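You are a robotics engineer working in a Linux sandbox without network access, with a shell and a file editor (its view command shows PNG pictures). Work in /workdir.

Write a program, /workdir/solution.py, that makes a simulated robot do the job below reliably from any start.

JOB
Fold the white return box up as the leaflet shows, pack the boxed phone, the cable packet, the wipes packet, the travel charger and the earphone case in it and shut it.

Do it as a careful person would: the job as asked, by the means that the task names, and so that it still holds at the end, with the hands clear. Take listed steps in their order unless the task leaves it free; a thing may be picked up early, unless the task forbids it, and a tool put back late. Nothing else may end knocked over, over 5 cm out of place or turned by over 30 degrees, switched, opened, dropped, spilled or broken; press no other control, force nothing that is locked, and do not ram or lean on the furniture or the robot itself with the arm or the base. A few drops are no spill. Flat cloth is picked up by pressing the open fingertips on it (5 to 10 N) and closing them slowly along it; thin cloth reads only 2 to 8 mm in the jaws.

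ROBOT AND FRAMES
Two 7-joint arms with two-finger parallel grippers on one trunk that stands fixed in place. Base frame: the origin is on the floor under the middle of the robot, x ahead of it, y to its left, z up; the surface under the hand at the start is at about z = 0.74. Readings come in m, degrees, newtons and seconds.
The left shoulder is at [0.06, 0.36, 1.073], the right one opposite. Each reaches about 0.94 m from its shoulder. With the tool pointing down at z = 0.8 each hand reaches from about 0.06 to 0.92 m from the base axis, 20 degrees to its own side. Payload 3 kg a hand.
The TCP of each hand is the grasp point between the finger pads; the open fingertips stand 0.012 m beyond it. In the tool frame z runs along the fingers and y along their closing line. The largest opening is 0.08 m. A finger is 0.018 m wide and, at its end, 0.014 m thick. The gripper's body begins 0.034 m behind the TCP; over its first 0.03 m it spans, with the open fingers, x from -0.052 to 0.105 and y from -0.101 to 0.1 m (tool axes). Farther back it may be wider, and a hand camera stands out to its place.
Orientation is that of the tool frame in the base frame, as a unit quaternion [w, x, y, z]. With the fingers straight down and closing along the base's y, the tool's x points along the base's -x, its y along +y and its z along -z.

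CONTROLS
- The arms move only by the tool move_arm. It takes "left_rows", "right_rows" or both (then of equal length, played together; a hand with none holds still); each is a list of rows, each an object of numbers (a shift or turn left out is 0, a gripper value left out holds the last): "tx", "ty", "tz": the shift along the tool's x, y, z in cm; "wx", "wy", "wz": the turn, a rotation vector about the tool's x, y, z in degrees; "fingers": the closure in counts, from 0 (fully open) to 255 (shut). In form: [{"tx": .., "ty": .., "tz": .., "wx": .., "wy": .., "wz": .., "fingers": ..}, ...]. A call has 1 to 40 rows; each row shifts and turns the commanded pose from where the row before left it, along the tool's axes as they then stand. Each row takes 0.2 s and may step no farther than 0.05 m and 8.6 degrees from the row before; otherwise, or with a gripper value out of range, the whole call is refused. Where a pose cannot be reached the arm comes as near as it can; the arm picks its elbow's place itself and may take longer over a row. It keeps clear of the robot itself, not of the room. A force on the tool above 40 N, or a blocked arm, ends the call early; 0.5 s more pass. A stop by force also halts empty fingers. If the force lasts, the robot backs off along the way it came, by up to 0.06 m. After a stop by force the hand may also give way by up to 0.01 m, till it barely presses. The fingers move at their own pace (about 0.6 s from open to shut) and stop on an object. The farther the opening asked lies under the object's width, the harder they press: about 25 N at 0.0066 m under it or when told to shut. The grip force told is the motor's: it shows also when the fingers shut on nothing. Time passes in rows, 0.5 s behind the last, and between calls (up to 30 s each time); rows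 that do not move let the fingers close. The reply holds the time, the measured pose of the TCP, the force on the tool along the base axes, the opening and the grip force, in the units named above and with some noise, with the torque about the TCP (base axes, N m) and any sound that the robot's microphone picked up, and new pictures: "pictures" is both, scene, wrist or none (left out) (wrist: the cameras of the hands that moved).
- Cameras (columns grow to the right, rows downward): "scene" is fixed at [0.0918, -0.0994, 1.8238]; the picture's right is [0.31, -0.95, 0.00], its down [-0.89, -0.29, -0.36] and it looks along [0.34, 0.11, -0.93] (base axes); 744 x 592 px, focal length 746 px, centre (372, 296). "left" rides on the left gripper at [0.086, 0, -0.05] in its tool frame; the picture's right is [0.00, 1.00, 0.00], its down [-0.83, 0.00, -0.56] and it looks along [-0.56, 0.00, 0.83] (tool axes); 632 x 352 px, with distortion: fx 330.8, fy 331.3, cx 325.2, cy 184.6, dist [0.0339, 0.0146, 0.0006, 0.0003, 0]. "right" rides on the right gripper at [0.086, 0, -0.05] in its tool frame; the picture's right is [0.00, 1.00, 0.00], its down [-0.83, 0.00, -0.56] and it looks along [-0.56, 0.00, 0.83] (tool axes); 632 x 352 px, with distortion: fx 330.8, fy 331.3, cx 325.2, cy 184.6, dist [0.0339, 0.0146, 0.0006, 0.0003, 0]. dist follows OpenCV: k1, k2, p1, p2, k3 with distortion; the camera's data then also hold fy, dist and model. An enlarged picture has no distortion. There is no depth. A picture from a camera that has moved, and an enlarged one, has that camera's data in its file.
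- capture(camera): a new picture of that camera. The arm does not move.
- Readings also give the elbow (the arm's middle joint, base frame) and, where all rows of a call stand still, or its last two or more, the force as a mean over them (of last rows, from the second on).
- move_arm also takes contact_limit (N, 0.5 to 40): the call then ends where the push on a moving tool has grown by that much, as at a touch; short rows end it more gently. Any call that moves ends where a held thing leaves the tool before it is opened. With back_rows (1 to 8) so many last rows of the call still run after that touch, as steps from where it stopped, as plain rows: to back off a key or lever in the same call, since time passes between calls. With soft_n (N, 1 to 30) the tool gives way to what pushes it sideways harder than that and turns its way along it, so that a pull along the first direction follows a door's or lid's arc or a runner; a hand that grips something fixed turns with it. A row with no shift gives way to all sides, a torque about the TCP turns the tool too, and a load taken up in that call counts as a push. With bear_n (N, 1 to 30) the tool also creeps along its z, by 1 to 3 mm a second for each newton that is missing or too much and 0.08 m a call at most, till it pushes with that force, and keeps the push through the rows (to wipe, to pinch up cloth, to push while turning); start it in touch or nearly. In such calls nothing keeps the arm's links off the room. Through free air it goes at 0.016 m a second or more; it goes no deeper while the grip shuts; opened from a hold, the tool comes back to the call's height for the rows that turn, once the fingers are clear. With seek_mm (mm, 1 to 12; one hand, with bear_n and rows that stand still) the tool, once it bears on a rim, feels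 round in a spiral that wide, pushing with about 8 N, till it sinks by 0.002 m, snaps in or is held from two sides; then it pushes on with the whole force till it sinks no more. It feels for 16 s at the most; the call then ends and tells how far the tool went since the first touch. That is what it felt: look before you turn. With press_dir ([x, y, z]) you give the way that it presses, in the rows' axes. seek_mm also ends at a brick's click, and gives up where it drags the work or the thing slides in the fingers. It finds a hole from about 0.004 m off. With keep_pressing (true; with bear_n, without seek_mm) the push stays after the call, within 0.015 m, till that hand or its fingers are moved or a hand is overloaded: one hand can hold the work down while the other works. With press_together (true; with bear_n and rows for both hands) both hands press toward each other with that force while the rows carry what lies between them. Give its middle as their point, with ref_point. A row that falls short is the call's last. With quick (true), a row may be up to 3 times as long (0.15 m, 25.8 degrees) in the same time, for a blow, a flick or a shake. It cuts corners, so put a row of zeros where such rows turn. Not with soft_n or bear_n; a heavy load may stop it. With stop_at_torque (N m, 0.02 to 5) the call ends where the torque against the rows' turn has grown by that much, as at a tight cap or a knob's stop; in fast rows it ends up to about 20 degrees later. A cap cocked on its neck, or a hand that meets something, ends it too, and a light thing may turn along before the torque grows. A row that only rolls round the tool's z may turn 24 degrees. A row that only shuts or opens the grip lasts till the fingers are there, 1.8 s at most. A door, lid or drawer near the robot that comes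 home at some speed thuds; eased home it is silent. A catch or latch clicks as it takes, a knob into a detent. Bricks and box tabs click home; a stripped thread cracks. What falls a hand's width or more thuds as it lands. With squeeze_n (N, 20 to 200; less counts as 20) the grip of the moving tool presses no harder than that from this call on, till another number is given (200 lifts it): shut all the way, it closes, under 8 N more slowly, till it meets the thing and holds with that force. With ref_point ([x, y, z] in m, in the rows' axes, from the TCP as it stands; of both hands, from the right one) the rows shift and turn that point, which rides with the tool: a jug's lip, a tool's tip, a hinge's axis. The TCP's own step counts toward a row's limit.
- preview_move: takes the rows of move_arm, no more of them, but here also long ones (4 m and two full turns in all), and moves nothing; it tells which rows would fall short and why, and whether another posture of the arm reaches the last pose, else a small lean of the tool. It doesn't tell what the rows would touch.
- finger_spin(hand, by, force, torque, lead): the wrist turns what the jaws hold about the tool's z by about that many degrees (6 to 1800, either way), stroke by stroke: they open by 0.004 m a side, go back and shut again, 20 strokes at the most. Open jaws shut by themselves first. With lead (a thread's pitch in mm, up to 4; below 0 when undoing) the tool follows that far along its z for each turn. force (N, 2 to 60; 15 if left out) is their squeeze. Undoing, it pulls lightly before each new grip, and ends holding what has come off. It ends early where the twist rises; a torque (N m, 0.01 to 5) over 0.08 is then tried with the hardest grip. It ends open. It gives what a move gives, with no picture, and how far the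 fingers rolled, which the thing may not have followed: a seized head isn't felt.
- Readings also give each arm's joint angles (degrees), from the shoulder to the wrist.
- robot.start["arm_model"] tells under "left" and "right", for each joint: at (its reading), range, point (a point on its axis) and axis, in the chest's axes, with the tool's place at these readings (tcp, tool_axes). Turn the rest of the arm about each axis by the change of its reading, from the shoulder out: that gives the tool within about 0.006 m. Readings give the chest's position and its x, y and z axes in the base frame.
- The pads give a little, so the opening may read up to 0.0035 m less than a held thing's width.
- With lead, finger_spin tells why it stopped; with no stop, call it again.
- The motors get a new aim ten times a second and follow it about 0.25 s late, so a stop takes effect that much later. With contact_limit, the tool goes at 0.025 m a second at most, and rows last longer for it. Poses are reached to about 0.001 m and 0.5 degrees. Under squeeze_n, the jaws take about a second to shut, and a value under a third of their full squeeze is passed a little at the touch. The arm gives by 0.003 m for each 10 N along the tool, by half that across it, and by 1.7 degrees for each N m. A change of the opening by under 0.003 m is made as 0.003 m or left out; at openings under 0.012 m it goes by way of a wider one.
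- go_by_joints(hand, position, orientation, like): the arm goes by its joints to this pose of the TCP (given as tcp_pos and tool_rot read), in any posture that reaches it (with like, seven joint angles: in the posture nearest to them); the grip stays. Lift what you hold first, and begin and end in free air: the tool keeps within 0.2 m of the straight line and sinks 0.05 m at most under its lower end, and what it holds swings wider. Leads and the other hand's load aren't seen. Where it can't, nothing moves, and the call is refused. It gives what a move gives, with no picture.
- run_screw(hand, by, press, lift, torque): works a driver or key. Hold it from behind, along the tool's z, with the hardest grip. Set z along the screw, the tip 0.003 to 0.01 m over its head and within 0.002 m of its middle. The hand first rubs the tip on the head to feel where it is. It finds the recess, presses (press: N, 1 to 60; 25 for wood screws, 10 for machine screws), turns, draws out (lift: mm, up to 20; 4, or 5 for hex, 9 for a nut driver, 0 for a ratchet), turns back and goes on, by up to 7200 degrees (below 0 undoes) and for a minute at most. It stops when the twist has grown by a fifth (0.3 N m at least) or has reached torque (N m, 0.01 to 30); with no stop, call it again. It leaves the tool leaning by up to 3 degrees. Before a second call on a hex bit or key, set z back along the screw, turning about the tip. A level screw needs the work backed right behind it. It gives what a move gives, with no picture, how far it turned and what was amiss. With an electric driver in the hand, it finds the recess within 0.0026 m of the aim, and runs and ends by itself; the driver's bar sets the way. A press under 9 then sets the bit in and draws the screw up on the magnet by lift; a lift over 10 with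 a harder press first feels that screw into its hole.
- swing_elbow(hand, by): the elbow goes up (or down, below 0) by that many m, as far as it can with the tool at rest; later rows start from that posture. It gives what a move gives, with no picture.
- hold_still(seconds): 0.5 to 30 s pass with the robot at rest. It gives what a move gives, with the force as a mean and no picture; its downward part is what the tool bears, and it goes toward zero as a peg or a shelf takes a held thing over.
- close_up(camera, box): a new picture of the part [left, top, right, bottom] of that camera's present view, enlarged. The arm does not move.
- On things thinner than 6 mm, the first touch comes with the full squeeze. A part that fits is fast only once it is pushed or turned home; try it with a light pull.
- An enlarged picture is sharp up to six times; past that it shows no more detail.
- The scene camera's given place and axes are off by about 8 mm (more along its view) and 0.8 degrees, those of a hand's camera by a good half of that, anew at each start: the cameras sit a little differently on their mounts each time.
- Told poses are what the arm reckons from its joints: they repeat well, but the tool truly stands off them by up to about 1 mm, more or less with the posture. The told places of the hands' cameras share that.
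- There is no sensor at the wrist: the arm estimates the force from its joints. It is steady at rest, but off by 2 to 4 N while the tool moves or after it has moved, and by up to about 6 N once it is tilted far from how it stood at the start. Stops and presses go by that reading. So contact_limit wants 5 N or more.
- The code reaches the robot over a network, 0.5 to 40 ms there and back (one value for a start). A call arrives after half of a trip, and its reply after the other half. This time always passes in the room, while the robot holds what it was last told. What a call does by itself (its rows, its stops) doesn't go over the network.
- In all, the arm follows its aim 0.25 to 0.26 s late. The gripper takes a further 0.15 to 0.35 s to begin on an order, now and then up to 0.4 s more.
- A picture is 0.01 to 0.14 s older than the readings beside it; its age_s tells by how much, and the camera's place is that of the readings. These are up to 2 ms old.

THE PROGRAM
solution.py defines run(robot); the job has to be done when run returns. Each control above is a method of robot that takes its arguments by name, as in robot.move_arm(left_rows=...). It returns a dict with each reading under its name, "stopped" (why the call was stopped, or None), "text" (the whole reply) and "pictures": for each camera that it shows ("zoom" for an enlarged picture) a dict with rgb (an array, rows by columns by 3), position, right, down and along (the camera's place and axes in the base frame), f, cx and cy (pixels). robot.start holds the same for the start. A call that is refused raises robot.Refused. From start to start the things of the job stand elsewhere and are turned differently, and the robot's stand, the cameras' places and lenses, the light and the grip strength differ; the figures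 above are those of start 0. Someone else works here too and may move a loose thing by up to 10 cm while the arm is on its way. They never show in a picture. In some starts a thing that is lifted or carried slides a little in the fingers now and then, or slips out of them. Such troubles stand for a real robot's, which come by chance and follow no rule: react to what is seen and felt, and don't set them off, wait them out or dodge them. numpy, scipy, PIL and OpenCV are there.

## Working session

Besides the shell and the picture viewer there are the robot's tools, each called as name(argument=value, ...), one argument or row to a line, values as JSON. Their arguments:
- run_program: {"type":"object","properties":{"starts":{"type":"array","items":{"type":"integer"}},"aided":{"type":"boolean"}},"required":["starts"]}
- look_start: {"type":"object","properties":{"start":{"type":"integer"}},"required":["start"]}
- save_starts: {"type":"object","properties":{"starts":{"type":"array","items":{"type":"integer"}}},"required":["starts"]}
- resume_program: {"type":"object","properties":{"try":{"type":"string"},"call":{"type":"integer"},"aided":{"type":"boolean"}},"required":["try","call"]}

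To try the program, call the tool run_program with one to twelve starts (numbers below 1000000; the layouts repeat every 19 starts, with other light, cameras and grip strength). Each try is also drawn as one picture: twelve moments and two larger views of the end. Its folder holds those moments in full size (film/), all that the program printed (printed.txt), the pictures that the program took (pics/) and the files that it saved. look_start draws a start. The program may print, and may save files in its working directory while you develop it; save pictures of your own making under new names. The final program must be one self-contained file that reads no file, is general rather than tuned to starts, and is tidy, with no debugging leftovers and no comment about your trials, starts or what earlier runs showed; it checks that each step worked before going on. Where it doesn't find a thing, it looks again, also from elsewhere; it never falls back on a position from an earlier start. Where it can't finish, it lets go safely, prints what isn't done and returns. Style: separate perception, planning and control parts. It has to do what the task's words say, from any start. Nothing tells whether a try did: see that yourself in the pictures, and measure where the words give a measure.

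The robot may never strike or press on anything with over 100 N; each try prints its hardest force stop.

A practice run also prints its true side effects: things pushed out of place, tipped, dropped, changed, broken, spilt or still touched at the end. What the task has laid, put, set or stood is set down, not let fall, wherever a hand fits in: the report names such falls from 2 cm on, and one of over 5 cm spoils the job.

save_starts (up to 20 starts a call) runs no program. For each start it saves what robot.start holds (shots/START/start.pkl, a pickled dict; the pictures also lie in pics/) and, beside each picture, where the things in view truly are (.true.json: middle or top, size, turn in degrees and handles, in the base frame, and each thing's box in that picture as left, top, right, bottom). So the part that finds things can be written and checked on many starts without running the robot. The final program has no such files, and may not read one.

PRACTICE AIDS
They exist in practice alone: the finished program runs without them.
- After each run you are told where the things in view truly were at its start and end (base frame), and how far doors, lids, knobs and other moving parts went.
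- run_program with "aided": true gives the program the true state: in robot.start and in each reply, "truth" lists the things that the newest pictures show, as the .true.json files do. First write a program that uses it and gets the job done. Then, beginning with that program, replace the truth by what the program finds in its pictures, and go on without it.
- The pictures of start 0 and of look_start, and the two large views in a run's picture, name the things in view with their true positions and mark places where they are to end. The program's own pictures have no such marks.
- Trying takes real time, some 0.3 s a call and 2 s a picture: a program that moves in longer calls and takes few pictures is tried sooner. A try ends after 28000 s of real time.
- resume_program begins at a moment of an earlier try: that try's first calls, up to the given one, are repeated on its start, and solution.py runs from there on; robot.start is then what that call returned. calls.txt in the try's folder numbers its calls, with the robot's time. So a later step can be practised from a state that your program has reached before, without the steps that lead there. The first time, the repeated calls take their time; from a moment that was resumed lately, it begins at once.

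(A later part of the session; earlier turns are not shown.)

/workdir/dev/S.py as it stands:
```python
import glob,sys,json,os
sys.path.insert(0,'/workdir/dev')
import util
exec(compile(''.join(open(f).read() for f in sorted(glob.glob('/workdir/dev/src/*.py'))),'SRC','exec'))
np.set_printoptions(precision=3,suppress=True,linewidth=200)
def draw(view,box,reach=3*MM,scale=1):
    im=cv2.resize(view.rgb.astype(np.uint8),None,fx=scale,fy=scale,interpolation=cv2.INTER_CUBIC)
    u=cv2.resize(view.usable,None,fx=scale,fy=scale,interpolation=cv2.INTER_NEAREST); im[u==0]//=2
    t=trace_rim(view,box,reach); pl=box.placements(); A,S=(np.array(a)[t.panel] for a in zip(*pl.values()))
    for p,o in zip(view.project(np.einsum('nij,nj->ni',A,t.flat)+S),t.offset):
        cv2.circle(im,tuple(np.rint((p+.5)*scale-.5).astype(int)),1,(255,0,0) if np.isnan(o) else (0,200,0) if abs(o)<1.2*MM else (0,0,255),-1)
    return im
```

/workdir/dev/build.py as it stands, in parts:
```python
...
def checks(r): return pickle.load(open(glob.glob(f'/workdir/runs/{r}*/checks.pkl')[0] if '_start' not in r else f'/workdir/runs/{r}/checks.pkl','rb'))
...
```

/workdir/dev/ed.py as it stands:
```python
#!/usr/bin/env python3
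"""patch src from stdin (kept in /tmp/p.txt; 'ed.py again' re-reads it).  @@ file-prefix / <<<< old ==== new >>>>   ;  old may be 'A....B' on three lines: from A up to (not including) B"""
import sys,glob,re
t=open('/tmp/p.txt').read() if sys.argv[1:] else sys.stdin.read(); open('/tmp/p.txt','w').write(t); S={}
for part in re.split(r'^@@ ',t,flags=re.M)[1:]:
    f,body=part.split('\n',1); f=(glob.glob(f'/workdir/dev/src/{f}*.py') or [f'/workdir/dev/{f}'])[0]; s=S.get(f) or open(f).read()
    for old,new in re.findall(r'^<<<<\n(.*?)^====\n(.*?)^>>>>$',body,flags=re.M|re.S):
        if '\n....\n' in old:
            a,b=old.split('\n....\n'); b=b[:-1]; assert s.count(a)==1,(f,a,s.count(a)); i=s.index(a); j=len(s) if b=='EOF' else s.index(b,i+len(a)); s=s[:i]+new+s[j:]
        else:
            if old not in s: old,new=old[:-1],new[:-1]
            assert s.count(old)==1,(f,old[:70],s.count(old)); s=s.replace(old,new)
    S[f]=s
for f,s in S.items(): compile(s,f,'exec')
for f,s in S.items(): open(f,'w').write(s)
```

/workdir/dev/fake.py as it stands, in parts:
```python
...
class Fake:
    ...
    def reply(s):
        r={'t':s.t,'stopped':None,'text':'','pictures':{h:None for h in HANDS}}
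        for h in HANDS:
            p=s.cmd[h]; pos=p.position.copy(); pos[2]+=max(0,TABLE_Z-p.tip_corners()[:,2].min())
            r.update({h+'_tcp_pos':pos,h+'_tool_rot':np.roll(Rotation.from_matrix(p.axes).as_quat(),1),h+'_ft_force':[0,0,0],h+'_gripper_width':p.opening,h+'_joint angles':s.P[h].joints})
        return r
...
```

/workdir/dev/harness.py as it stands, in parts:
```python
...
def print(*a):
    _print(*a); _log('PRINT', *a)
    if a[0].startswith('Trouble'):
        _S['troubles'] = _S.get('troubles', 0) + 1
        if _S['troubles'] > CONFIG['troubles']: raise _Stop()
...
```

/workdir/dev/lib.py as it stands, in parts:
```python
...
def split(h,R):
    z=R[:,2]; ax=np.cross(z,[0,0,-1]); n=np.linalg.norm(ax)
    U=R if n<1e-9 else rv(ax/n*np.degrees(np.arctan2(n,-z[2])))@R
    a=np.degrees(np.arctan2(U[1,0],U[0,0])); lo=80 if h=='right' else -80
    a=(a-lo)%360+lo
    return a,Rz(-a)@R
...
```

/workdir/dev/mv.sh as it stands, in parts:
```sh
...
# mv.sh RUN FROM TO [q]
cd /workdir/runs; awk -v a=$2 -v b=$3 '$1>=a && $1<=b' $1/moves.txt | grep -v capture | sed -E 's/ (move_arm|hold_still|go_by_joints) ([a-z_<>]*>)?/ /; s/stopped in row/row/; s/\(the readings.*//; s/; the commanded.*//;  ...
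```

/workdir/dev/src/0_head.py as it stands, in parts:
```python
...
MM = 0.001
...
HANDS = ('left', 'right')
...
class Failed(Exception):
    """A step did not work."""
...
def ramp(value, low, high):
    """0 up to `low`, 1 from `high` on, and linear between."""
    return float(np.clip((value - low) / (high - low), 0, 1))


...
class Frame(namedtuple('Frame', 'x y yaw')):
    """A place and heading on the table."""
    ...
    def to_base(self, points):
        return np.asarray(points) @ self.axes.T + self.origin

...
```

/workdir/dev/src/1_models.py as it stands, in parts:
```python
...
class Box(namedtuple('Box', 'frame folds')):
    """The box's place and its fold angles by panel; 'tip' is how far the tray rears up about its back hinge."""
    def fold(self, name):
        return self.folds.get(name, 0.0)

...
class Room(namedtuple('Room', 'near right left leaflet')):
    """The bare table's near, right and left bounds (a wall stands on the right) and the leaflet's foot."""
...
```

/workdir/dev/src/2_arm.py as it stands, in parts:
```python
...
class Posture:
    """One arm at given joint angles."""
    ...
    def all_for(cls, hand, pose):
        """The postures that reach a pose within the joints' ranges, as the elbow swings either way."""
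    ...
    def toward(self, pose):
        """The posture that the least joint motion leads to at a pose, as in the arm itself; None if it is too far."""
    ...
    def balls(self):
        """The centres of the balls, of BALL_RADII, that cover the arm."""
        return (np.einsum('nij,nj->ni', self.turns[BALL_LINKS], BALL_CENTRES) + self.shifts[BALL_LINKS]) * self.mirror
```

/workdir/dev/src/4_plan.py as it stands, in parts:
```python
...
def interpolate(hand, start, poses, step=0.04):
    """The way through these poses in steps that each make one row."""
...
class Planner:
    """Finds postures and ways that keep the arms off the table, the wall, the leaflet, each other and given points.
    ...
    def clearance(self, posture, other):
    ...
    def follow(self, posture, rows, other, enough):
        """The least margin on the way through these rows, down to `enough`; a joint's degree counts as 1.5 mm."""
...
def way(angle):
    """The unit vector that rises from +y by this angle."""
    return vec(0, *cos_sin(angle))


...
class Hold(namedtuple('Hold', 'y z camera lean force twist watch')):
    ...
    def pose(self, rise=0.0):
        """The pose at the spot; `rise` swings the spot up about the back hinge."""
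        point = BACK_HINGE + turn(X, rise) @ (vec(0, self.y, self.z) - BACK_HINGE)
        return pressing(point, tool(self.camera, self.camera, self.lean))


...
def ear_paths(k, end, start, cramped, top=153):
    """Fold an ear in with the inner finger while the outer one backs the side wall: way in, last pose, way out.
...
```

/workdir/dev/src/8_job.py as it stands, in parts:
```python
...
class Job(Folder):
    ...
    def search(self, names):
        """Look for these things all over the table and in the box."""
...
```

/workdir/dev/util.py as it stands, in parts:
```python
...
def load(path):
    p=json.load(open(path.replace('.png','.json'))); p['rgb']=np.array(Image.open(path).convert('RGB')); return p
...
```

```bash
cd /workdir/dev; cat > t_post.py <<'EOF'
from S import *
import pickle
c=[c for c in pickle.load(open('/workdir/runs/070_start19/checks.pkl','rb')) if c['n']==168][-1]
room=Room(*c['room'][:3],Frame(*c['room'][3])); box=Box(Frame(*c['box'][0]),c['box'][1]); print(room,box.frame, box.folds)
pl=Planner(room)
other=Posture('right',[-1,28,31,151,15,-2,-80])
for start in (-15,):
  for cr in (1,1.5,2):
    w,p,o=ear_paths(1,-1,start,cr)
    poses=[x.to_base(box.frame) for x in w]
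    print('cramped',cr,poses[0].position)
    rows=interpolate('left',poses[0],poses,0.02)
    for po in sorted(Posture.all_for('left',poses[0]),key=lambda p:p.twist):
        ps=[po]
        for r in rows:
            n=ps[-1].toward(r)
            if n is None: break
            ps.append(n)
        b=po.balls()
        print(po.joints.round(0),'margin %.1f'%(1000*pl.follow(po,rows,other,-1)),'q4max %.0f'%max(p.joints[3] for p in ps),'q6min %.0f'%min(p.joints[5] for p in ps),'clear %.0f'%(1000*min(pl.clearance(p,other) for p in ps)),'elbow',(po.pivots[3]*po.mirror).round(2))
EOF
python3 t_post.py; cat /workdir/dev/fake.py | head -80
```

```text
Room(near=np.float64(0.28600000000000014), right=np.float64(-0.5859999999999996), left=np.float64(0.5260000000000014), leaflet=Frame(x=np.float64(0.6620000000000001), y=np.float64(0.04600000000000043), yaw=np.float64(0.0))) Frame(x=np.float64(0.4207835701451217), y=np.float64(0.0355725511434342), yaw=np.float64(179.64030130104103)) {('side', 1): np.float64(88.81912655370729), ('side', -1): np.float64(85.98912204993673), ('ear', -1, 1): -15, ('ear', -1, -1): -15, ('ear', 1, 1): -15, ('ear', 1, -1): -15}
cramped 1 [0.271 0.171 0.825]
[118. -26. -84. 168. -78.  43.  14.] margin -69.7 q4max 168 q6min 30 clear 38 elbow [0.19 0.44 1.36]
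[115. -19. -80. 169. -73.  37.  12.] margin -81.3 q4max 169 q6min 23 clear 38 elbow [0.17 0.41 1.38]
[110. -14. -74. 169. -69.  32.  10.] margin -7.8 q4max 172 q6min -17 clear 38 elbow [0.15 0.39 1.39]
[103. -11. -66. 170. -66.  29.   8.] margin -4.3 q4max 170 q6min -18 clear 38 elbow [0.14 0.37 1.39]
[ 96.  -9. -58. 170. -63.  27.   6.] margin -4.7 q4max 170 q6min -19 clear 38 elbow [0.13 0.36 1.39]
[ 88.  -7. -50. 170. -61.  25.   5.] margin -5.2 q4max 170 q6min -23 clear 38 elbow [0.12 0.35 1.39]
[ 80.  -7. -41. 171. -59.  24.   4.] margin -19.6 q4max 171 q6min -38 clear 38 elbow [0.12 0.34 1.39]
[ 72.  -6. -33. 171. -58.  23.   3.] margin -20.7 q4max 171 q6min -39 clear 38 elbow [0.11 0.34 1.39]
[ 63.  -6. -24. 171. -56.  22.   2.] margin -23.3 q4max 171 q6min -41 clear 38 elbow [0.11 0.34 1.39]
[ 55.  -5. -15. 171. -55.  22.   1.] margin -6.4 q4max 171 q6min -5 clear 38 elbow [0.11 0.33 1.4 ]
[ 47.  -5.  -7. 171. -54.  21.   0.] margin -6.7 q4max 171 q6min -1 clear 38 elbow [0.1  0.33 1.4 ]
[ 39.  -5.   2. 172. -52.  20.  -1.] margin -7.0 q4max 172 q6min 2 clear 38 elbow [0.1  0.33 1.4 ]
[ 31.  -5.  10. 172. -51.  20.  -2.] margin -7.3 q4max 172 q6min 4 clear 38 elbow [0.1  0.32 1.4 ]
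[ 22.  -6.  19. 172. -49.  19.  -3.] margin -7.6 q4max 172 q6min 7 clear 38 elbow [0.09 0.32 1.4 ]
[ 14.  -6.  27. 172. -47.  18.  -4.] margin -8.0 q4max 172 q6min 9 clear 38 elbow [0.09 0.31 1.4 ]
[  7.  -7.  36. 173. -44.  18.  -6.] margin -8.5 q4max 173 q6min 13 clear 38 elbow [0.08 0.31 1.39]
[ -0.  -8.  44. 173. -41.  17.  -9.] margin -9.1 q4max 173 q6min 17 clear 38 elbow [0.07 0.3  1.39]
[ -7.  -9.  52. 174. -36.  15. -12.] margin -9.9 q4max 174 q6min 15 clear 38 elbow [0.07 0.3  1.39]
[-11. -11.  59. 174. -29.  14. -17.] margin -177.2 q4max 174 q6min -17 clear 38 elbow [0.06 0.29 1.39]
[-15. -13.  64. 175. -21.  13. -22.] margin -174.8 q4max 175 q6min -16 clear 38 elbow [0.04 0.28 1.39]
cramped 1.5 [0.271 0.17  0.825]
[122. -18. -81. 167. -67.  42.  10.] margin -83.7 q4max 167 q6min 22 clear 38 elbow [0.17 0.39 1.38]
[117. -13. -76. 167. -62.  38.   7.] margin -8.6 q4max 170 q6min -16 clear 38 elbow [0.15 0.37 1.39]
[110.  -9. -68. 168. -59.  35.   5.] margin -2.6 q4max 169 q6min -17 clear 38 elbow [0.14 0.35 1.39]
[103.  -7. -60. 168. -56.  33.   4.] margin -3.0 q4max 168 q6min -17 clear 38 elbow [0.13 0.34 1.39]
[ 95.  -6. -51. 168. -54.  32.   2.] margin -3.3 q4max 168 q6min -18 clear 38 elbow [0.12 0.34 1.39]
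[ 87.  -5. -43. 168. -53.  31.   1.] margin -4.1 q4max 168 q6min -22 clear 38 elbow [0.12 0.33 1.39]
[ 78.  -5. -34. 169. -52.  30.   1.] margin -20.0 q4max 169 q6min -38 clear 38 elbow [0.11 0.33 1.39]
[ 70.  -4. -26. 169. -51.  30.  -0.] margin -17.8 q4max 169 q6min -37 clear 38 elbow [0.11 0.33 1.39]
[ 62.  -4. -17. 169. -50.  29.  -1.] margin -23.4 q4max 169 q6min -41 clear 38 elbow [0.11 0.32 1.39]
[ 53.  -4.  -9. 169. -49.  29.  -1.] margin -4.5 q4max 169 q6min -4 clear 38 elbow [0.1  0.32 1.39]
[ 45.  -4.   0. 169. -48.  28.  -2.] margin -3.8 q4max 169 q6min 0 clear 38 elbow [0.1  0.32 1.39]
[ 37.  -4.   9. 169. -47.  28.  -3.] margin -3.5 q4max 169 q6min 2 clear 38 elbow [0.1  0.32 1.39]
[ 29.  -5.  17. 169. -46.  27.  -3.] margin -3.6 q4max 169 q6min 5 clear 38 elbow [0.1  0.31 1.39]
[ 20.  -5.  26. 170. -44.  27.  -4.] margin -3.8 q4max 170 q6min 7 clear 38 elbow [0.09 0.31 1.39]
[ 12.  -5.  34. 170. -43.  26.  -5.] margin -4.1 q4max 170 q6min 10 clear 38 elbow [0.09 0.31 1.39]
[  4.  -6.  43. 170. -41.  25.  -7.] margin -4.5 q4max 170 q6min 14 clear 38 elbow [0.08 0.3  1.39]
[ -3.  -7.  51. 170. -38.  24.  -9.] margin -5.0 q4max 170 q6min 18 clear 38 elbow [0.08 0.3  1.39]
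[-10.  -9.  59. 171. -33.  23. -12.] margin -5.6 q4max 171 q6min 23 clear 38 elbow [0.07 0.29 1.39]
[-15. -11.  66. 171. -27.  22. -16.] margin -173.4 q4max 171 q6min -16 clear 38 elbow [0.05 0.28 1.39]
[-19. -13.  72. 172. -20.  21. -21.] margin -173.0 q4max 172 q6min -16 clear 38 elbow [0.04 0.27 1.39]
[-21. -16.  77. 172. -11.  20. -27.] margin -170.2 q4max 172 q6min -16 clear 38 elbow [0.02 0.26 1.38]
[-22. -18.  81. 172.  -2.  20. -33.] margin -166.8 q4max 172 q6min -16 clear 38 elbow [0.01 0.25 1.38]
cramped 2 [0.271 0.169 0.825]
[129. -12. -83. 164. -57.  44.   6.] margin -82.8 q4max 164 q6min 23 clear 37 elbow [0.16 0.35 1.38]
[124.  -8. -77. 165. -53.  41.   3.] margin -3.4 q4max 169 q6min -16 clear 37 elbow [0.14 0.33 1.39]
[117.  -5. -69. 165. -51.  39.   2.] margin -3.0 q4max 169 q6min -16 clear 37 elbow [0.13 0.33 1.39]
[109.  -4. -61. 166. -49.  38.   0.] margin -2.6 q4max 168 q6min -17 clear 37 elbow [0.12 0.32 1.39]
[100.  -3. -52. 166. -48.  37.  -0.] margin -3.0 q4max 167 q6min -17 clear 37 elbow [0.12 0.32 1.39]
[ 92.  -3. -44. 166. -47.  37.  -1.] margin -3.4 q4max 166 q6min -19 clear 37 elbow [0.12 0.31 1.39]
[ 84.  -3. -35. 166. -46.  37.  -1.] margin -4.9 q4max 166 q6min -24 clear 37 elbow [0.11 0.31 1.39]
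[ 75.  -2. -26. 166. -46.  36.  -2.] margin -21.4 q4max 166 q6min -39 clear 37 elbow [0.11 0.31 1.39]
[ 67.  -2. -18. 166. -45.  36.  -2.] margin -18.9 q4max 166 q6min -38 clear 37 elbow [0.11 0.31 1.39]
[ 58.  -2.  -9. 166. -45.  36.  -2.] margin -5.0 q4max 166 q6min -6 clear 37 elbow [0.11 0.31 1.39]
[ 50.  -2.  -1. 166. -44.  36.  -3.] margin -4.1 q4max 166 q6min -2 clear 37 elbow [0.11 0.31 1.39]
[ 42.  -2.   8. 166. -44.  35.  -3.] margin -3.4 q4max 166 q6min 1 clear 37 elbow [0.1  0.31 1.39]
[ 33.  -2.  16. 166. -44.  35.  -3.] margin -3.1 q4max 166 q6min 4 clear 37 elbow [0.1  0.3  1.39]
[ 25.  -3.  25. 166. -43.  35.  -4.] margin -2.6 q4max 166 q6min 6 clear 37 elbow [0.1  0.3  1.39]
[ 16.  -3.  33. 166. -42.  35.  -4.] margin -2.1 q4max 166 q6min 9 clear 37 elbow [0.1  0.3  1.39]
[  8.  -3.  42. 167. -41.  34.  -5.] margin -1.6 q4max 167 q6min 12 clear 37 elbow [0.1  0.3  1.39]
[ -0.  -4.  50. 167. -40.  34.  -6.] margin -1.0 q4max 167 q6min 15 clear 37 elbow [0.09 0.3  1.39]
[ -8.  -5.  59. 167. -39.  33.  -7.] margin -2.0 q4max 167 q6min 19 clear 37 elbow [0.09 0.29 1.39]
[-16.  -6.  67. 167. -36.  32.  -9.] margin -2.9 q4max 167 q6min 22 clear 37 elbow [0.08 0.29 1.39]
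[-21.  -9.  74. 168. -31.  30. -12.] margin -171.4 q4max 169 q6min -16 clear 37 elbow [0.06 0.28 1.39]
[-25. -12.  80. 168. -23.  29. -17.] margin -170.9 q4max 169 q6min -16 clear 37 elbow [0.05 0.26 1.38]
[-26. -16.  84. 169. -15.  27. -23.] margin -168.9 q4max 170 q6min -16 clear 37 elbow [0.03 0.25 1.38]
#!/usr/bin/env python3
"""kinematic dry run of src/*: fake.py START..."""
import sys,pickle,traceback,time
from S import *
import S as G
def caller(name):
    f=sys._getframe()
    while f:
        if f.f_code.co_name==name: return f.f_locals
        f=f.f_back
def where():
    return '>'.join(f'{f.name}' for f in traceback.extract_stack() if f.filename=='SRC' and f.name not in('go','run','move','attempt','call','<lambda>','insist','fold_until'))
def room_of(st):
    f=f'/workdir/shots/room_{st%19}.pkl'
    if os.path.exists(f): r=pickle.load(open(f,'rb')); return Room(*r[:3],Frame(*r[3]))
    V=[View(util.load(f'/workdir/shots/{st}/pics/000_{c}.png'),c,None if c=='scene' else .08) for c in('scene','left','right')]
    for v in V: v.balance(table_colour([v]))
    if st==1: return Room(.33,-.68,.454,Frame(.8,-.05,0))
    r=real_find_room(V[:1]); g=ground_grid(r.near+.03,r.near+.55,-.95,0,.004); px=V[0].project(g)
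    b=cv2.morphologyEx((V[0].at(V[0].brown*V[0].usable,px)).astype(np.uint8),cv2.MORPH_OPEN,np.ones((5,5),np.uint8))
    n,l,stt,_=cv2.connectedComponentsWithStats(b); b=(b>0)&(stt[l,4]>300); ys=g[0,:,1]
    return r._replace(right=r.left-1.108)
real_find_room=find_room; RP=Planner.posture_for; RT=Planner.trip
class Fake:
    class Refused(Exception): pass
    def __init__(s,st):
        S0=pickle.load(open(f'/workdir/shots/{st}/start.pkl','rb')); s.T=util.truth(st); s.room=room_of(st); s.st=st
        s.P={h:Posture(h,S0[h+'_joint angles']) for h in HANDS}
        s.cmd={h:Pose(vec(*S0[h+'_tcp_pos']),np.diag([-1.,1,-1]),.08) for h in HANDS}; s.t=0; s.n=0; s.pics=0; s.start=s.reply(); s.said=set(); s.job=None
    def reply(s):
        r={'t':s.t,'stopped':None,'text':'','pictures':{h:None for h in HANDS}}
        for h in HANDS:
            p=s.cmd[h]; pos=p.position.copy(); pos[2]+=max(0,TABLE_Z-p.tip_corners()[:,2].min())
            r.update({h+'_tcp_pos':pos,h+'_tool_rot':np.roll(Rotation.from_matrix(p.axes).as_quat(),1),h+'_ft_force':[0,0,0],h+'_gripper_width':p.opening,h+'_joint angles':s.P[h].joints})
        return r
    def check(s,bad,hands):
        def note(k,v,lim):
            if v<lim: bad[k]=min(bad.get(k,9),round(float(v),3))
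        B={h:s.P[h].balls() for h in HANDS}
        g=np.linalg.norm(B['left'][:,None]-B['right'],axis=2)-BALL_RADII[:,None]-BALL_RADII; both=np.outer(BALL_LINKS==6,BALL_LINKS==6)
        note('hands',g[both].min(),.008); note('arms',g[~both].min(),.02)
        for h in hands:
            note(h+' play',s.P[h].play(),4); note(h+' wall',(B[h][:,1]-BALL_RADII).min()-s.room.right,.002); note(h+' leaflet',(s.room.leaflet_gap(B[h])-BALL_RADII).min(),0)
            note(h+' table',(B[h][:,2]-BALL_RADII).min()-TABLE_Z,.004)
            j=s.job
            if s.pts is not None and 'tuck' not in s.w: note(h+' arm-box',(np.linalg.norm(s.pts[::3,None]-B[h][BALL_LINKS<6],axis=2)-BALL_RADII[BALL_LINKS<6]).min(),.008)
            if j and j.things:
                me=(caller('move_thing') or {}).get('name')
                for n,f in j.things.items():
                    if n!=me: note(h+' '+n,s.cmd[h].gap(THINGS[n].points(f)+UP*j.floor_under(f)),.002)
                w=s.w
                if 'travel' in w or 'move_thing' in w: 
                    g=s.cmd[h].gap(s.pts)
                    if g<-.001 and 'rise' not in w: p=min(s.pts,key=lambda p:s.cmd[h].gap(p[None])); bad[h+' box']=(round(g*1000,1),(j.box.frame.from_base(p)*1000).round(),((p-s.cmd[h].position)@s.cmd[h].axes*1000).round())
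    def move_arm(s,left_rows=None,right_rows=None,**k):
        s.w=where(); s.pts=s.job.box.points() if s.job.box else None; s.n+=1; bad={}; rows={h:v for h,v in(('left',left_rows),('right',right_rows)) if v}
        assert len(set(map(len,rows.values())))==1 and all(len(v)<=40 for v in rows.values())
        for i in range(max(map(len,rows.values()))):
            dt=.2
            for h,v in rows.items():
                r=v[i]; p=s.cmd[h]; g=lambda *k:np.array([r.get(x,0) for x in k]); t,w=g('tx','ty','tz')/100,g('wx','wy','wz')
                assert np.linalg.norm(t)<=.05 and np.linalg.norm(w)<=8.6,(t,w,where())
                o=.08*(1-r['fingers']/255) if 'fingers' in r else p.opening
                if caller('take') and o==0: o=caller('take')['grip'].width
                s.cmd[h]=Pose(p.position+p.axes@t,p.axes@from_rotvec(w),o)
                if 'contact_limit' in k: dt=max(dt,np.linalg.norm(t)/.025)
                P=s.P[h].toward(s.cmd[h])
                if P is None: bad[h+' no ik']=s.cmd[h].position.round(3)
                else: s.P[h]=P
            s.check(bad,rows); s.t+=dt
        s.t+=.5; s.say(bad); return s.reply()
    def say(s,bad):
        if bad: print('  ',s.n,where(),bad)
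        if os.environ.get('Q') and s.n in range(*eval(os.environ['Q'])): print('     ',s.n,where()[-30:],*[(s.P[h].joints.round(),np.linalg.svd(s.P[h].jacobian())[1][-1].round(3)) for h in HANDS])
    def go_by_joints(s,hand,position,orientation,like):
        s.w=where(); s.pts=s.job.box.points() if s.job.box else None; s.n+=1; bad={}; q0=s.P[hand].joints; dev=0
        for f in np.linspace(0,1,8):
            s.P[hand]=P=Posture(hand,q0+(np.array(like)-q0)*f); s.cmd[hand]=P.pose(s.cmd[hand].opening); s.check(bad,[hand])
        dev_end=np.linalg.norm(s.cmd[hand].position-position); s.cmd[hand]=Pose(np.array(position),Rotation.from_quat(np.roll(orientation,-1)).as_matrix(),s.cmd[hand].opening)
        assert dev_end<.002,dev_end
```

View /workdir/start0/pics/000_scene.png

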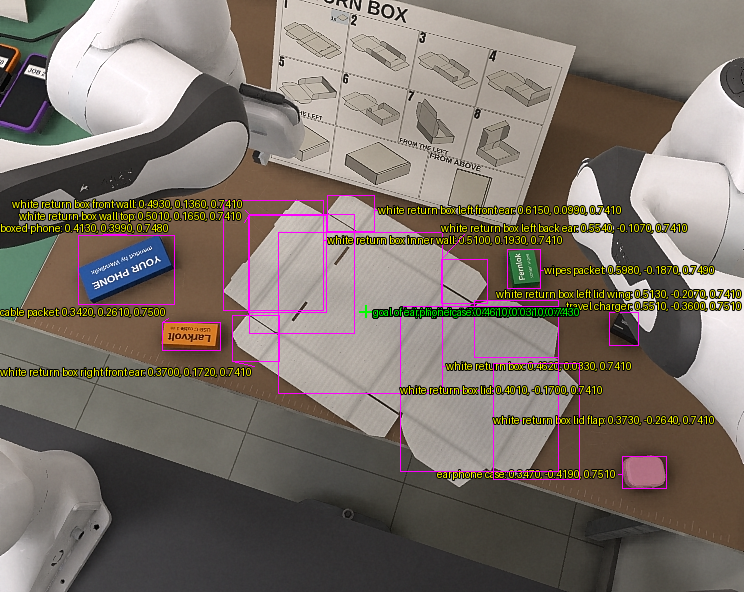

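```bash
cd /workdir/dev; for r in 065_start0 054_start0; do echo $r; grep -n "fold_ears" /workdir/runs/$r/moves.txt | grep -v capture | sed -E 's/^[0-9]+://; s/ (move_arm|hold_still|go_by_joints) ([a-z_<>]*>)?/ /; s/\| H.*//' | head -14 | cut -c1-150; done; echo; python3 - <<'EOF'
import re,glob
import numpy as np
rows=[]
for f in glob.glob('/workdir/runs/0[5-7]*/moves.txt'):
    for l in open(f):
        if 'go_by_joints' in l:
            m=re.search(r' ([lr]) \[.*? q\[([^\]]*)\]',l)
            if m: rows.append((f.split('/')[3],l.split()[0],m[1],list(map(int,m[2].split())),l.split()[3][:40]))
Q=np.array([r[3] for r in rows]); print(len(Q),Q.min(0),Q.max(0))
for i in np.argsort(-Q[:,0])[:8]: print(rows[i])
print()
for i in np.argsort(-Q[:,3])[:10]: print(rows[i])
print()
for i in np.argsort(Q[:,2])[:6]: print(rows[i])
EOF
```

```text
065_start0
165 t247.8 swing l [0.6 -130.2 159.7] F[2 0 1] w19.6 q[-4 -5 33 154 6 31 -66] 
166 t249.5 swing l [36.2 -140.5 168.1] F[-0 -1 0] w19.6 q[31 -11 0 159 -18 34 -42] 
167 t251.1 swing l [82.0 -138.9 154.8] F[-0 0 0] w19.6 q[63 -16 -28 165 -41 36 -18] 
168 t252.8 swing l [150.7 -134.3 109.9] F[1 -1 1] w19.6 q[96 -20 -59 170 -64 38 4] 
169 t253.9 fold_ears l [151.0 -133.1 30.3] F[-0 -0 2] w19.6 q[96 17 -52 168 -52 3 5] 
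170 t257.9 fold_ears l [92.6 -49.0 32.4] F[1 -1 0] w54.4 q[23 18 16 155 -32 9 -21] 
171 t263.4 fold_ears l [92.9 -49.1 32.6] F[2 0 0] w22.8 q[23 18 16 155 -32 9 -21] 
172 t269.9 wait l [92.8 -49.1 32.6] F[2 0 0] w22.4 q[23 18 16 155 -32 9 -21] | r [-1.1 159.1 16.7] F[3 -0 23] w80.0 q[-3 28 30 151 6 -2 -72]  
173 t271.1 fold_ears l [92.6 -48.2 33.1] F[1 0 0] w53.6 q[23 18 16 154 -32 9 -21] 
174 t273.3 fold_ears l [101.9 -105.0 88.3] F[1 -0 1] w53.6 q[14 0 27 166 -0 14 -50] 
175 t274.3 rise l [102.1 -105.6 109.6] F[1 0 -0] w53.6 q[16 -6 27 167 8 18 -56] 
176 t275.4 swing l [102.4 -105.7 109.7] F[1 1 0] w79.6 q[16 -6 27 167 8 18 -56] 
177 t276.6 swing l [0.1 -130.2 160.0] F[1 0 0] w79.6 q[-3 -5 32 154 6 31 -66] 
179 t278.4 swing l [0.5 -130.0 160.3] F[1 0 0] w20.4 q[-3 -6 32 154 6 31 -66] 
054_start0
207 t289.3 swing l [0.1 -130.5 159.9] F[1 0 -0] w19.6 q[3 -4 26 153 3 31 -65]  
208 t291.3 swing l [59.1 -139.7 162.6] F[-0 -1 0] w19.6 q[49 -13 -17 161 -30 35 -30]  
209 t293.3 swing l [151.0 -133.8 109.7] F[-1 -1 1] w19.6 q[96 -19 -59 170 -64 37 4]  
210 t294.6 fold_ears l [151.0 -133.9 29.8] F[1 1 1] w19.6 q[95 18 -52 167 -52 3 4]  
211 t298.1 fold_ears l [88.7 -83.6 32.4] F[1 -1 1] w54.4 q[19 17 14 157 -34 8 -24] stopped in row 15 (right hand): the force on the tool passed its li
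212 t299.0 let_go l [88.8 -84.7 31.5] F[1 -0 0] w66.4 q[19 17 14 157 -34 7 -24]  
213 t300.1 rise l [89.4 -85.6 108.4] F[0 0 0] w66.4 q[2 -2 39 162 3 20 -51]  
214 t300.8 let_go r [-0.7 159.9 17.1] F[1 1 1] w79.6 q[-0 28 30 150 20 -1 -83]  
215 t302.2 rise r [-0.5 159.9 108.2] F[-0 1 -0] w79.6 q[-12 9 44 154 28 14 -84]  
216 t303.3 swing l [89.2 -85.4 108.5] F[1 1 1] w80.0 q[2 -2 39 162 3 20 -51]  
217 t304.4 swing l [-0.4 -130.3 160.1] F[2 1 -0] w80.0 q[-3 -4 31 153 4 32 -66]  
218 t305.7 swing r [0.4 199.7 160.2] F[1 -1 -0] w79.6 q[-4 -5 33 154 6 31 -66]  
221 t309.1 swing r [70.8 200.0 220.3] F[-0 -1 0] w79.6 q[6 -28 30 161 19 45 -70]  
223 t312.0 swing r [0.1 159.1 109.7] F[1 1 0] w79.6 q[-6 7 37 153 33 16 -90]  

6484 [ -59  -63  -75   52 -111   -1 -202] [118  68  75 172 121  94 117]
('052_start17', '165', 'l', [118, 29, -72, 152, 64, 22, -103], 'fold_ears>approach>travel>get_ready>swin')
('053_start3', '179', 'l', [117, 30, -75, 154, 68, 23, -108], 'fold_ears>approach>travel>swing')
('053_start6', '137', 'l', [117, 25, -74, 155, 63, 19, -104], 'fold_ears>approach>travel>swing')
('053_start7', '156', 'l', [115, 26, -73, 154, 60, 20, -100], 'fold_ears>approach>travel>swing')
('053_start16', '192', 'l', [114, 25, -72, 154, 61, 18, -104], 'fold_ears>approach>travel>swing')
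('070_start34', '66', 'l', [99, 34, -66, 138, 54, 40, -131], 'place_blank>shift_blank>travel>swing')
('065_start15', '66', 'l', [99, 35, -66, 138, 54, 40, -132], 'place_blank>shift_blank>travel>swing')
('065_start0', '168', 'l', [96, -20, -59, 170, -64, 38, 4], 'fold_ears>approach>travel>swing')

('054_start0', '434', 'r', [-9, -18, 53, 172, 37, 20, -82], 'fold_lid_rims>lift>approach>travel>swing')
('054_start0', '209', 'l', [96, -19, -59, 170, -64, 37, 4], 'fold_ears>approach>travel>swing')
('054_start0', '233', 'l', [46, -8, -11, 170, -47, 14, -10], 'fold_ears>approach>travel>swing')
('065_start0', '434', 'r', [0, -7, 29, 170, 11, 17, -70], 'fold_lid_rims>bend>approach>travel>swing')
('065_start0', '466', 'r', [-5, -7, 35, 170, 14, 17, -72], 'fold_lid_rims>bend>approach>travel>swing')
('065_start0', '458', 'r', [-5, -7, 35, 170, 15, 17, -73], 'fold_lid_rims>bend>approach>travel>swing')
('065_start0', '450', 'r', [-5, -7, 36, 170, 15, 17, -73], 'fold_lid_rims>bend>approach>travel>swing')
('065_start0', '442', 'r', [-5, -7, 35, 170, 15, 17, -73], 'fold_lid_rims>bend>approach>travel>swing')
('065_start0', '168', 'l', [96, -20, -59, 170, -64, 38, 4], 'fold_ears>approach>travel>swing')
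('065_start10', '71', 'r', [11, -5, 6, 169, 2, 17, 29], 'place_blank>shift_blank>travel>swing')

('053_start3', '179', 'l', [117, 30, -75, 154, 68, 23, -108], 'fold_ears>approach>travel>swing')
('053_start6', '137', 'l', [117, 25, -74, 155, 63, 19, -104], 'fold_ears>approach>travel>swing')
('053_start7', '156', 'l', [115, 26, -73, 154, 60, 20, -100], 'fold_ears>approach>travel>swing')
('052_start17', '165', 'l', [118, 29, -72, 152, 64, 22, -103], 'fold_ears>approach>travel>get_ready>swin')
('053_start16', '192', 'l', [114, 25, -72, 154, 61, 18, -104], 'fold_ears>approach>travel>swing')
('070_start34', '66', 'l', [99, 34, -66, 138, 54, 40, -131], 'place_blank>shift_blank>travel>swing')
```

```bash
cd /workdir/dev; for r in /workdir/runs/070_* /workdir/runs/065_start{4,8,10,11,13,16,18,1}; do echo -n "$(basename $r) "; grep calibrated $r/log.txt | sed 's/.*work//' | tr '\n' ' '; grep " fold_ears " $r/moves.txt | grep move_arm | sed -E 's/\| H.*//' | awk '{print}' | grep -o "q\[[^]]*\]" | sed -n '1p;2p;11p;12p' | tr '\n' ' '; echo; done; cat all.sh; sed -n 80,140p fake.py
```

```text
070_start19  [0.420 0.035 180.000] 
070_start21  [0.572 -0.035 0.000] q[-33 33 48 146 -94 25 9] q[-26 47 54 129 -67 40 -13] q[-13 31 39 141 -84 23 12] q[-11 46 47 122 -58 39 -12] 
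070_start22  [0.572 0.035 180.000] q[-35 34 49 146 -94 26 7] q[-26 47 54 128 -66 40 -15] q[-9 30 36 141 -81 22 11] q[-9 45 45 121 -55 38 -14] 
070_start24  [0.608 -0.035 0.000] q[-28 34 42 141 -87 23 -0] q[-22 47 49 123 -61 40 -21] q[5 28 21 137 -68 15 -0] q[0 42 35 116 -42 34 -24] 
070_start25  [0.572 0.035 180.000] q[-33 33 48 146 -94 26 8] q[-26 47 54 129 -67 40 -13] q[-13 31 39 141 -84 23 11] q[-10 46 47 121 -58 39 -13] 
070_start26  [0.572 0.035 180.000] q[-34 34 49 146 -94 27 10] q[-26 47 54 128 -67 40 -12] q[-14 31 39 141 -84 22 9] q[-11 46 47 122 -58 38 -14] 
070_start28  [0.514 0.035 180.000] q[5 18 22 154 -78 23 11] q[-6 30 36 140 -49 22 -17] q[11 22 26 147 -69 28 9] q[1 35 37 132 -48 27 -14] 
070_start31  [0.516 0.035 180.000] q[2 18 25 153 -79 24 11] q[-7 30 36 140 -50 23 -18] q[12 22 26 146 -67 28 9] q[2 35 36 131 -47 28 -13] 
070_start33  [0.486 0.035 180.000] q[1 17 28 156 -82 24 16] q[-8 29 38 143 -54 22 -12] q[13 20 27 150 -68 28 13] q[3 33 37 135 -49 26 -9] 
070_start34  [0.468 0.035 180.000] q[17 14 15 159 -79 20 18] q[2 24 30 147 -47 17 -14] q[12 19 29 152 -70 27 17] q[2 31 38 138 -51 24 -6] 
070_start36  [0.520 0.035 180.000] q[-3 20 30 152 -79 26 11] q[-11 32 40 139 -54 25 -14] q[10 22 26 146 -68 28 8] q[0 35 37 131 -48 28 -14] 
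070_start42  [0.472 0.035 180.000] q[8 15 22 158 -79 22 17] q[-3 26 34 146 -50 19 -12] q[11 20 30 151 -69 28 15] q[3 32 37 137 -50 24 -7] 
065_start4  [0.472 0.035 180.000] q[9 15 22 158 -79 22 17] q[-5 24 31 149 -51 16 -15] q[6 38 22 118 -28 30 -40] q[-4 28 27 124 -23 32 -49] 
065_start8  [0.530 0.035 180.000] q[-3 20 29 152 -79 25 9] q[-11 32 39 138 -53 25 -17] q[12 23 26 145 -66 28 8] q[2 35 36 130 -46 28 -14] 
065_start10  [0.576 0.035 180.000] q[-35 35 48 144 -93 26 4] q[-26 48 54 127 -66 41 -17] q[6 26 21 141 -74 14 9] q[0 40 36 121 -44 32 -19] 
065_start11  [0.609 0.035 180.000] q[-28 33 42 142 -88 23 2] q[-22 47 49 124 -61 39 -19] q[5 28 20 138 -69 15 1] q[1 42 34 118 -43 34 -23] 
065_start13  [0.510 0.035 180.000] q[4 18 23 154 -79 23 11] q[-6 29 35 141 -50 22 -16] q[10 22 27 147 -69 28 11] q[1 34 37 133 -49 27 -11] 
065_start16  [0.572 0.035 180.000] q[-39 38 53 146 -96 30 6] q[-29 51 56 128 -70 43 -13] q[-9 30 36 140 -81 21 11] q[-9 45 45 121 -55 37 -13] 
065_start18  [0.607 0.035 180.000] q[-29 34 43 142 -88 24 2] q[-22 47 50 123 -61 40 -20] q[6 28 20 138 -68 15 -0] q[1 42 34 117 -42 34 -24] 
065_start1  [0.548 0.035 180.000] q[9 21 9 148 -89 6 16] q[-3 31 32 135 -43 24 -24] q[-19 33 45 144 -88 26 14] q[-14 47 50 125 -62 39 -9] 
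#!/bin/bash
export OMP_NUM_THREADS=1 OPENBLAS_NUM_THREADS=1; cd /workdir/dev
python3 fake.py 0 2 3 4 5 6 7 8 9 > /tmp/fa.txt 2>&1 & python3 fake.py 1 10 11 12 13 14 15 16 17 18 > /tmp/fb.txt 2>&1; wait
cat /tmp/fa.txt /tmp/fb.txt | sed 's/np.float64//g; s/array//g; s/  */ /g' | grep -v " park " | cut -c1-150
        assert dev_end<.002,dev_end
        s.t+=2; s.say(bad); return s.reply()
    def capture(s,**k): s.n+=1; s.pics+=1; return s.reply()
    def hold_still(s,seconds): s.n+=1; s.t+=seconds; return dict(s.reply(),text='click click' if seconds==1 else '')
def why(pl,P,h,poses,other,twist=0):
    best=(9,)
    rows=interpolate(h,poses[0],poses,.02)
    for i,row in enumerate(rows):
        P=P.toward(row)
        if not P: return 'no ik',i,len(rows)
        b=P.balls(); g=np.linalg.norm(b[:,None]-other.balls(),axis=2)-BALL_RADII[:,None]-BALL_RADII-np.where(np.outer(BALL_LINKS==6,BALL_LINKS==6),.01,.024)
        k=np.unravel_index(g.argmin(),g.shape); lim=np.minimum(P.joints-JOINT_RANGES[:,0],JOINT_RANGES[:,1]-P.joints)
        for v,n in((g.min(),'arm%d/%d'%(k[0]//6,k[1]//6)),((b[:,1]-BALL_RADII).min()-pl.room.right-.008,'wall'),((pl.room.leaflet_gap(b)-BALL_RADII).min(),'leaflet'),((P.play()-8)*.0015,'q%d'%(lim.argmin()+1)),((P.ease()-.06)*.1,'ease')):
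            best=min(best,(v,n,i,len(rows),int(P.twist)))
    return best[1:]
def dry(st):
    f=Fake(st); T=f.T; B=T['white return box']
    Eyes.view=lambda s,h:s.arms.picture(h); Eyes.learn_colours=lambda s,v:None
    Eyes.find_blank=lambda s,v:Box(Frame(*B['centre'][:2],B['yaw']),{}); Eyes.calibrate=lambda s,v,b:(print('   cal views',len(v)) if len(v)<9 else 0,b)[1]
    G.find_room=lambda v:f.room
    G.locate_box=lambda v,b,r=():b; G.board_share=lambda *a:1; G.lies_at=lambda *a:True
    class NoView:
        camera="left"
        def correct(s,m): pass
        def hide_box(s,*a): pass
    Eyes.view=lambda s,h:(s.arms.picture(h),NoView())[1]
    G.sight_thing=lambda v,n,a,h=0,fallen=0:Sighting(f.job.things.get(n) or Frame(*T[n]['centre'][:2],T[n]['yaw']),h,np.zeros(3),0,1)
    def felt(s,h):
        p=caller('press')
        if p: return vec(0,0,27 if 'before' in p else 0)
        p=caller('action')
        return p['edge'].out*(17.5 if 'before' in p else 0) if p and 'edge' in p else vec(0,0,0)
    Worker.felt=felt
    for n in THINGS:
        if n not in T: T[n]=[t for a in(st+19,st+38) if os.path.exists(f'/workdir/shots/{a}') for k,t in util.truth(a).items() if k==n][0] if 0 else {'centre':[.42,.3,0],'yaw':0}
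    job=f.job=Job(f); t0=time.time(); print('START',st,np.round(f.room[:3],3),np.round(f.room.leaflet,2),'box',np.round(B['centre'][:2],2),B['yaw'],'work',np.round(work_frame(f.room,Frame(*B['centre'][:2],B['yaw'])),3))
    def posture_for(s,h,*a,**k):
        r=RP(s,h,*a,**k)
        if r[1]<-.004 and sys._getframe(1).f_code.co_name=='travel': print('   tight %.0f'%(r[1]*1000),h,where()[-60:],why(s,r[0],h,*a) if r[0] else '')
        return r
    def trip(s,*a):
        r=RT(s,*a)
        if r[1]<-.002: print('   tight trip %.0f'%(r[1]*1000),a[0].hand,len(r[0]),where()[-60:])
        return r
    Planner.posture_for=posture_for; Planner.trip=trip
    real=Job.put
    def put(s,name,tr,p):
        if not tr.floor: print('   park',name,tr.grip.hand,np.round(s.things[name],2),'->',np.round(tr.target,2),'lean %.0f'%np.degrees(np.arccos(-tr.grip.pose.axes[2,2])))
        real(s,name,tr,p)
    job.put=put.__get__(job)
    G.print=lambda *a:(_ for _ in()).throw(RuntimeError(*a,where()))
    try:
        for name,step in job.steps():
            t=time.time(); step()
            if time.time()-t>12: print('   slow',name,'%.0f'%(time.time()-t))
            if name.startswith(os.environ.get('UNTIL','~')): break
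        job.withdraw()
    except (Failed,RuntimeError) as e: sys.stdout.write(' '.join(map(str,('   FAILED',name,e,[f.name for f in traceback.extract_tb(e.__context__.__traceback__)][1:] if e.__context__ else '')))+'\n')
    print('   end t=%.0f calls=%d pics=%d cpu=%.0f'%(f.t,f.n,f.pics,time.time()-t0),flush=True)
if __name__=='__main__':
    for a in sys.argv[1:]: dry(int(a))
```

```bash
cd /workdir/dev; python3 ed.py <<'END'
@@ 4
<<<<
def ear_paths(k, end, start, cramped, top=153):
====
def ear_paths(k, end, start, distance, top=153):
>>>>
<<<<
    Close to the robot, where the arm is `cramped`, the hand leans over the box at first.
    """
    opening, height, wall = 0.054, 0.02, 0.1025
====
    At a small `distance` from the robot, where the arm is cramped, the hand leans over the box at first.
    """
    opening, height, wall = 0.054, 0.02, 0.1025
    lean = 24 if distance < 0.345 else 12 if distance < 0.45 else 0
>>>>
<<<<
12 * cramped * (1 - ramp(angle, 0, 40))
====
lean * (1 - ramp(angle, 0, 40))
>>>>
<<<<
    def posture_for(self, hand, poses, other=None, twist=0):
        """The posture in which to begin these poses, as near `twist` as leaves room for them all, and its margin."""
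====
    def posture_for(self, hand, poses, other=None, twist=0, shunned=()):
        """The posture in which to begin these poses, as near `twist` as leaves room for them all, and its margin."""
>>>>
<<<<
            margin = min(0, self.follow(posture, rows, other, score + cost))
====
            if any(bad.hand == hand and np.abs(bad.joints - posture.joints).max() < 30 for bad in shunned):
                continue
            margin = min(0, self.follow(posture, rows, other, score + cost))
>>>>
@@ 5
<<<<
        self.aims = {hand: self.pose(hand) for hand in HANDS}

====
        self.aims = {hand: self.pose(hand) for hand in HANDS}
        self.shunned = []  # the posture that an arm has failed to get to, until it has got to another

>>>>
<<<<
        for posture in postures:
            aim =
====
        self.shunned.append(way[-1])
        for posture in postures:
            aim =
>>>>
<<<<
                raise Failed('the %s arm stopped: %s' % (hand, reply['stopped']))
====
                raise Failed('the %s arm stopped: %s' % (hand, reply['stopped']))
        self.shunned.pop()
>>>>
<<<<
  # the posture that an arm has failed to get to, until it has got to another
====
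  # the postures that the arms have failed to get to
>>>>
@@ 6
<<<<
        posture, margin = self.planner.posture_for(hand, poses, other, twist)
====
        posture, margin = self.planner.posture_for(hand, poses, other, twist, self.arms.shunned)
>>>>
@@ 7
<<<<
            cramped = self.box.frame.to_base(k * 0.1 * X)[0] < 0.45
            way_in, pinch, way_out = ear_paths(k, end, np.clip(self.box.fold(name) - 15, -15, 50), cramped)
====
            distance = self.box.frame.to_base(k * 0.1 * X)[0]
            way_in, pinch, way_out = ear_paths(k, end, np.clip(self.box.fold(name) - 15, -15, 50), distance)
>>>>
END
Q="(150,200)" UNTIL="fold the front ears" python3 fake.py 0 2>&1 | sed 's/np.float64//g; s/array//g; s/  */ /g' | cut -c1-170 | grep -v "^ [0-9]* .*\(bend\|press\|hold\)" | tail -32
```

```text
START 0 [ 0.286 -0.586 0.522] [0.66 0.05 0. ] box [0.46 0.03] 163.0 work [ 0.42 0.035 180. ]
 park wipes packet right [ 0.6 -0.19 23. ] -> [ 0.66 -0.29 23. ] lean 0
 52 place_blank>shift_blank>make_room>park><genexpr>>move_thing>put {'right leaflet': -0.001}
 park cable packet left [ 0.34 0.26 105. ] -> [ 0.54 0.32 90. ] lean 30
Traceback (most recent call last):
 File "/workdir/dev/fake.py", line 140, in <module>
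 for a in sys.argv[1:]: dry(int(a))
 ~~~^^^^^^^^
 File "/workdir/dev/fake.py", line 133, in dry
 t=time.time(); step()
 ~~~~^^
 File "SRC", line 2239, in place_blank
 File "SRC", line 1496, in insist
 File "SRC", line 2216, in shift_blank
 File "SRC", line 1545, in travel
 File "/workdir/dev/fake.py", line 118, in posture_for
 if r[1]<-.004 and sys._getframe(1).f_code.co_name=='travel': print(' tight %.0f'%(r[1]*1000),h,where()[-60:],why(s,r[0],h,*a) if r[0] else '')
 ~~~^^^^^^^^^^^^^
TypeError: why() takes from 5 to 6 positional arguments but 7 were given
```

```bash
cd /workdir/dev; python3 ed.py <<'END'
@@ 4
<<<<
        """The posture in which to begin these poses, as near `twist` as leaves room for them all, and its margin."""
====
        """The posture in which to begin these poses, as near `twist` as leaves room for them all, and its margin."""
        def cost(posture):
            tried = sum(bad.hand == hand and np.abs(bad.joints - posture.joints).max() < 30 for bad in shunned)
            return (abs(posture.twist - twist) * 0.03 + tried * 5) * MM

>>>>
<<<<
        for posture in sorted(Posture.all_for(hand, poses[0]), key=lambda posture: abs(posture.twist - twist)):
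....
        return best

    def room_for
====
        for posture in sorted(Posture.all_for(hand, poses[0]), key=cost):
            if score + cost(posture) >= 0:
                break
            margin = min(0, self.follow(posture, rows, other, score + cost(posture)))
            if margin - cost(posture) > score:
                best, score = (posture, margin), margin - cost(posture)
>>>>
@@ fake.py
<<<<
def why(pl,P,h,poses,other,twist=0):
====
def why(pl,P,h,poses,other,twist=0,sh=()):
>>>>
END
Q="(150,200)" UNTIL="fold the front ears" python3 fake.py 0 2>&1 | sed 's/np.float64//g; s/array//g; s/  */ /g' | cut -c1-170 | grep -v "^ [0-9]* .*\(bend\|press\|hold\)" | tail -32
```

```text
 97 place_blank>shift_blank>inspect>watch>visit>travel>swing {'left play': 2.584}
 slow lay the flat box between the hands 47
 154 d>action>approach>travel>swing (([ 21., 6., 32., 152., -9., 23., -29.]), (0.069)) (([ -1., 29., 30., 150., 16., -3., -81.]), (0.081))
 162 s>action>approach>travel>swing (([ -4., -6., 34., 154., 7., 31., -66.]), (0.089)) (([ -1., 29., 30., 150., 16., -3., -81.]), (0.081))
 163 s>action>approach>travel>swing (([ 11., -8., 30., 161., -13., 34., -39.]), (0.09)) (([ -1., 29., 30., 150., 16., -3., -81.]), (0.081))
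 164 s>action>approach>travel>swing (([ 27., -9., 26., 168., -33., 37., -11.]), (0.084)) (([ -1., 29., 30., 150., 16., -3., -81.]), (0.081))
 165 fold_ears>action (([ 22., 13., 24., 161., -64., 34., 14.]), (0.083)) (([ -1., 29., 30., 150., 16., -3., -81.]), (0.081))
 166 fold_ears>action (([ 7., 21., 28., 153., -49., 13., -8.]), (0.054)) (([ -1., 29., 30., 150., 16., -3., -81.]), (0.081))
 167 fold_ears>action (([ 7., 21., 28., 153., -49., 13., -8.]), (0.054)) (([ -1., 29., 30., 150., 16., -3., -81.]), (0.081))
 169 fold_ears>action (([ 7., 21., 28., 153., -49., 13., -8.]), (0.054)) (([ -1., 29., 30., 150., 16., -3., -81.]), (0.081))
 170 fold_ears>action (([ -1., -0., 42., 167., 1., 14., -50.]), (0.034)) (([ -1., 29., 30., 150., 16., -3., -81.]), (0.081))
 171 d_ears>watch>visit>travel>rise (([ 1., -7., 44., 167., 15., 19., -60.]), (0.054)) (([ -1., 29., 30., 150., 16., -3., -81.]), (0.081))
 172 _ears>watch>visit>travel>swing (([ 1., -7., 44., 167., 15., 19., -60.]), (0.054)) (([ -1., 29., 30., 150., 16., -3., -81.]), (0.081))
 173 _ears>watch>visit>travel>swing (([ -4., -6., 34., 154., 7., 31., -66.]), (0.089)) (([ -1., 29., 30., 150., 16., -3., -81.]), (0.081))
 175 s>action>approach>travel>swing (([ -4., -6., 34., 154., 7., 31., -66.]), (0.089)) (([ -1., 29., 30., 150., 16., -3., -81.]), (0.081))
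 176 s>action>approach>travel>swing (([-11., 27., 31., 120., -14., 48., -61.]), (0.135)) (([ -1., 29., 30., 150., 16., -3., -81.]), (0.081))
 177 fold_ears>action (([ -7., 37., 26., 118., -20., 40., -58.]), (0.138)) (([ -1., 29., 30., 150., 16., -3., -81.]), (0.081))
 178 fold_ears>action (([ 7., 32., 22., 128., -28., 24., -38.]), (0.107)) (([ -1., 29., 30., 150., 16., -3., -81.]), (0.081))
 179 fold_ears>action (([ 7., 32., 22., 128., -28., 24., -38.]), (0.107)) (([ -1., 29., 30., 150., 16., -3., -81.]), (0.081))
 181 fold_ears>action (([ 7., 32., 22., 128., -28., 24., -38.]), (0.107)) (([ -1., 29., 30., 150., 16., -3., -81.]), (0.081))
 182 fold_ears>action (([ -5., 22., 28., 134., -22., 28., -49.]), (0.105)) (([ -1., 29., 30., 150., 16., -3., -81.]), (0.081))
 183 d_ears>watch>visit>travel>rise (([ -7., 19., 30., 135., -19., 30., -51.]), (0.106)) (([ -1., 29., 30., 150., 16., -3., -81.]), (0.081))
 184 _ears>watch>visit>travel>swing (([ -7., 19., 30., 135., -19., 30., -51.]), (0.106)) (([ -1., 29., 30., 150., 16., -3., -81.]), (0.081))
 185 _ears>watch>visit>travel>swing (([ -4., -6., 34., 154., 7., 31., -66.]), (0.089)) (([ -1., 29., 30., 150., 16., -3., -81.]), (0.081))
 187 withdraw>let_go (([ -4., -6., 34., 154., 7., 31., -66.]), (0.089)) (([ -1., 29., 30., 150., 16., -3., -81.]), (0.081))
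 188 withdraw>let_go (([ -4., -6., 34., 154., 7., 31., -66.]), (0.089)) (([ -1., 29., 30., 150., 16., -3., -81.]), (0.081))
 189 withdraw>let_go>rise (([ -4., -6., 34., 154., 7., 31., -66.]), (0.089)) (([-19., 9., 51., 154., 26., 13., -84.]), (0.051))
 190 draw>retire>visit>travel>swing (([ -0., -18., 17., 146., 3., 52., -31.]), (0.15)) (([-19., 9., 51., 154., 26., 13., -84.]), (0.051))
 191 draw>retire>visit>travel>swing (([ 4., -30., 0., 137., 0., 73., 4.]), (0.161)) (([-19., 9., 51., 154., 26., 13., -84.]), (0.051))
 192 draw>retire>visit>travel>swing (([ 4., -30., 0., 137., 0., 73., 4.]), (0.161)) (([ -7., -11., 25., 146., 13., 43., -40.]), (0.126))
 193 draw>retire>visit>travel>swing (([ 4., -30., 0., 137., 0., 73., 4.]), (0.161)) (([ 4., -30., 0., 137., 0., 73., 4.]), (0.161))
 end t=273 calls=193 pics=38 cpu=50
```

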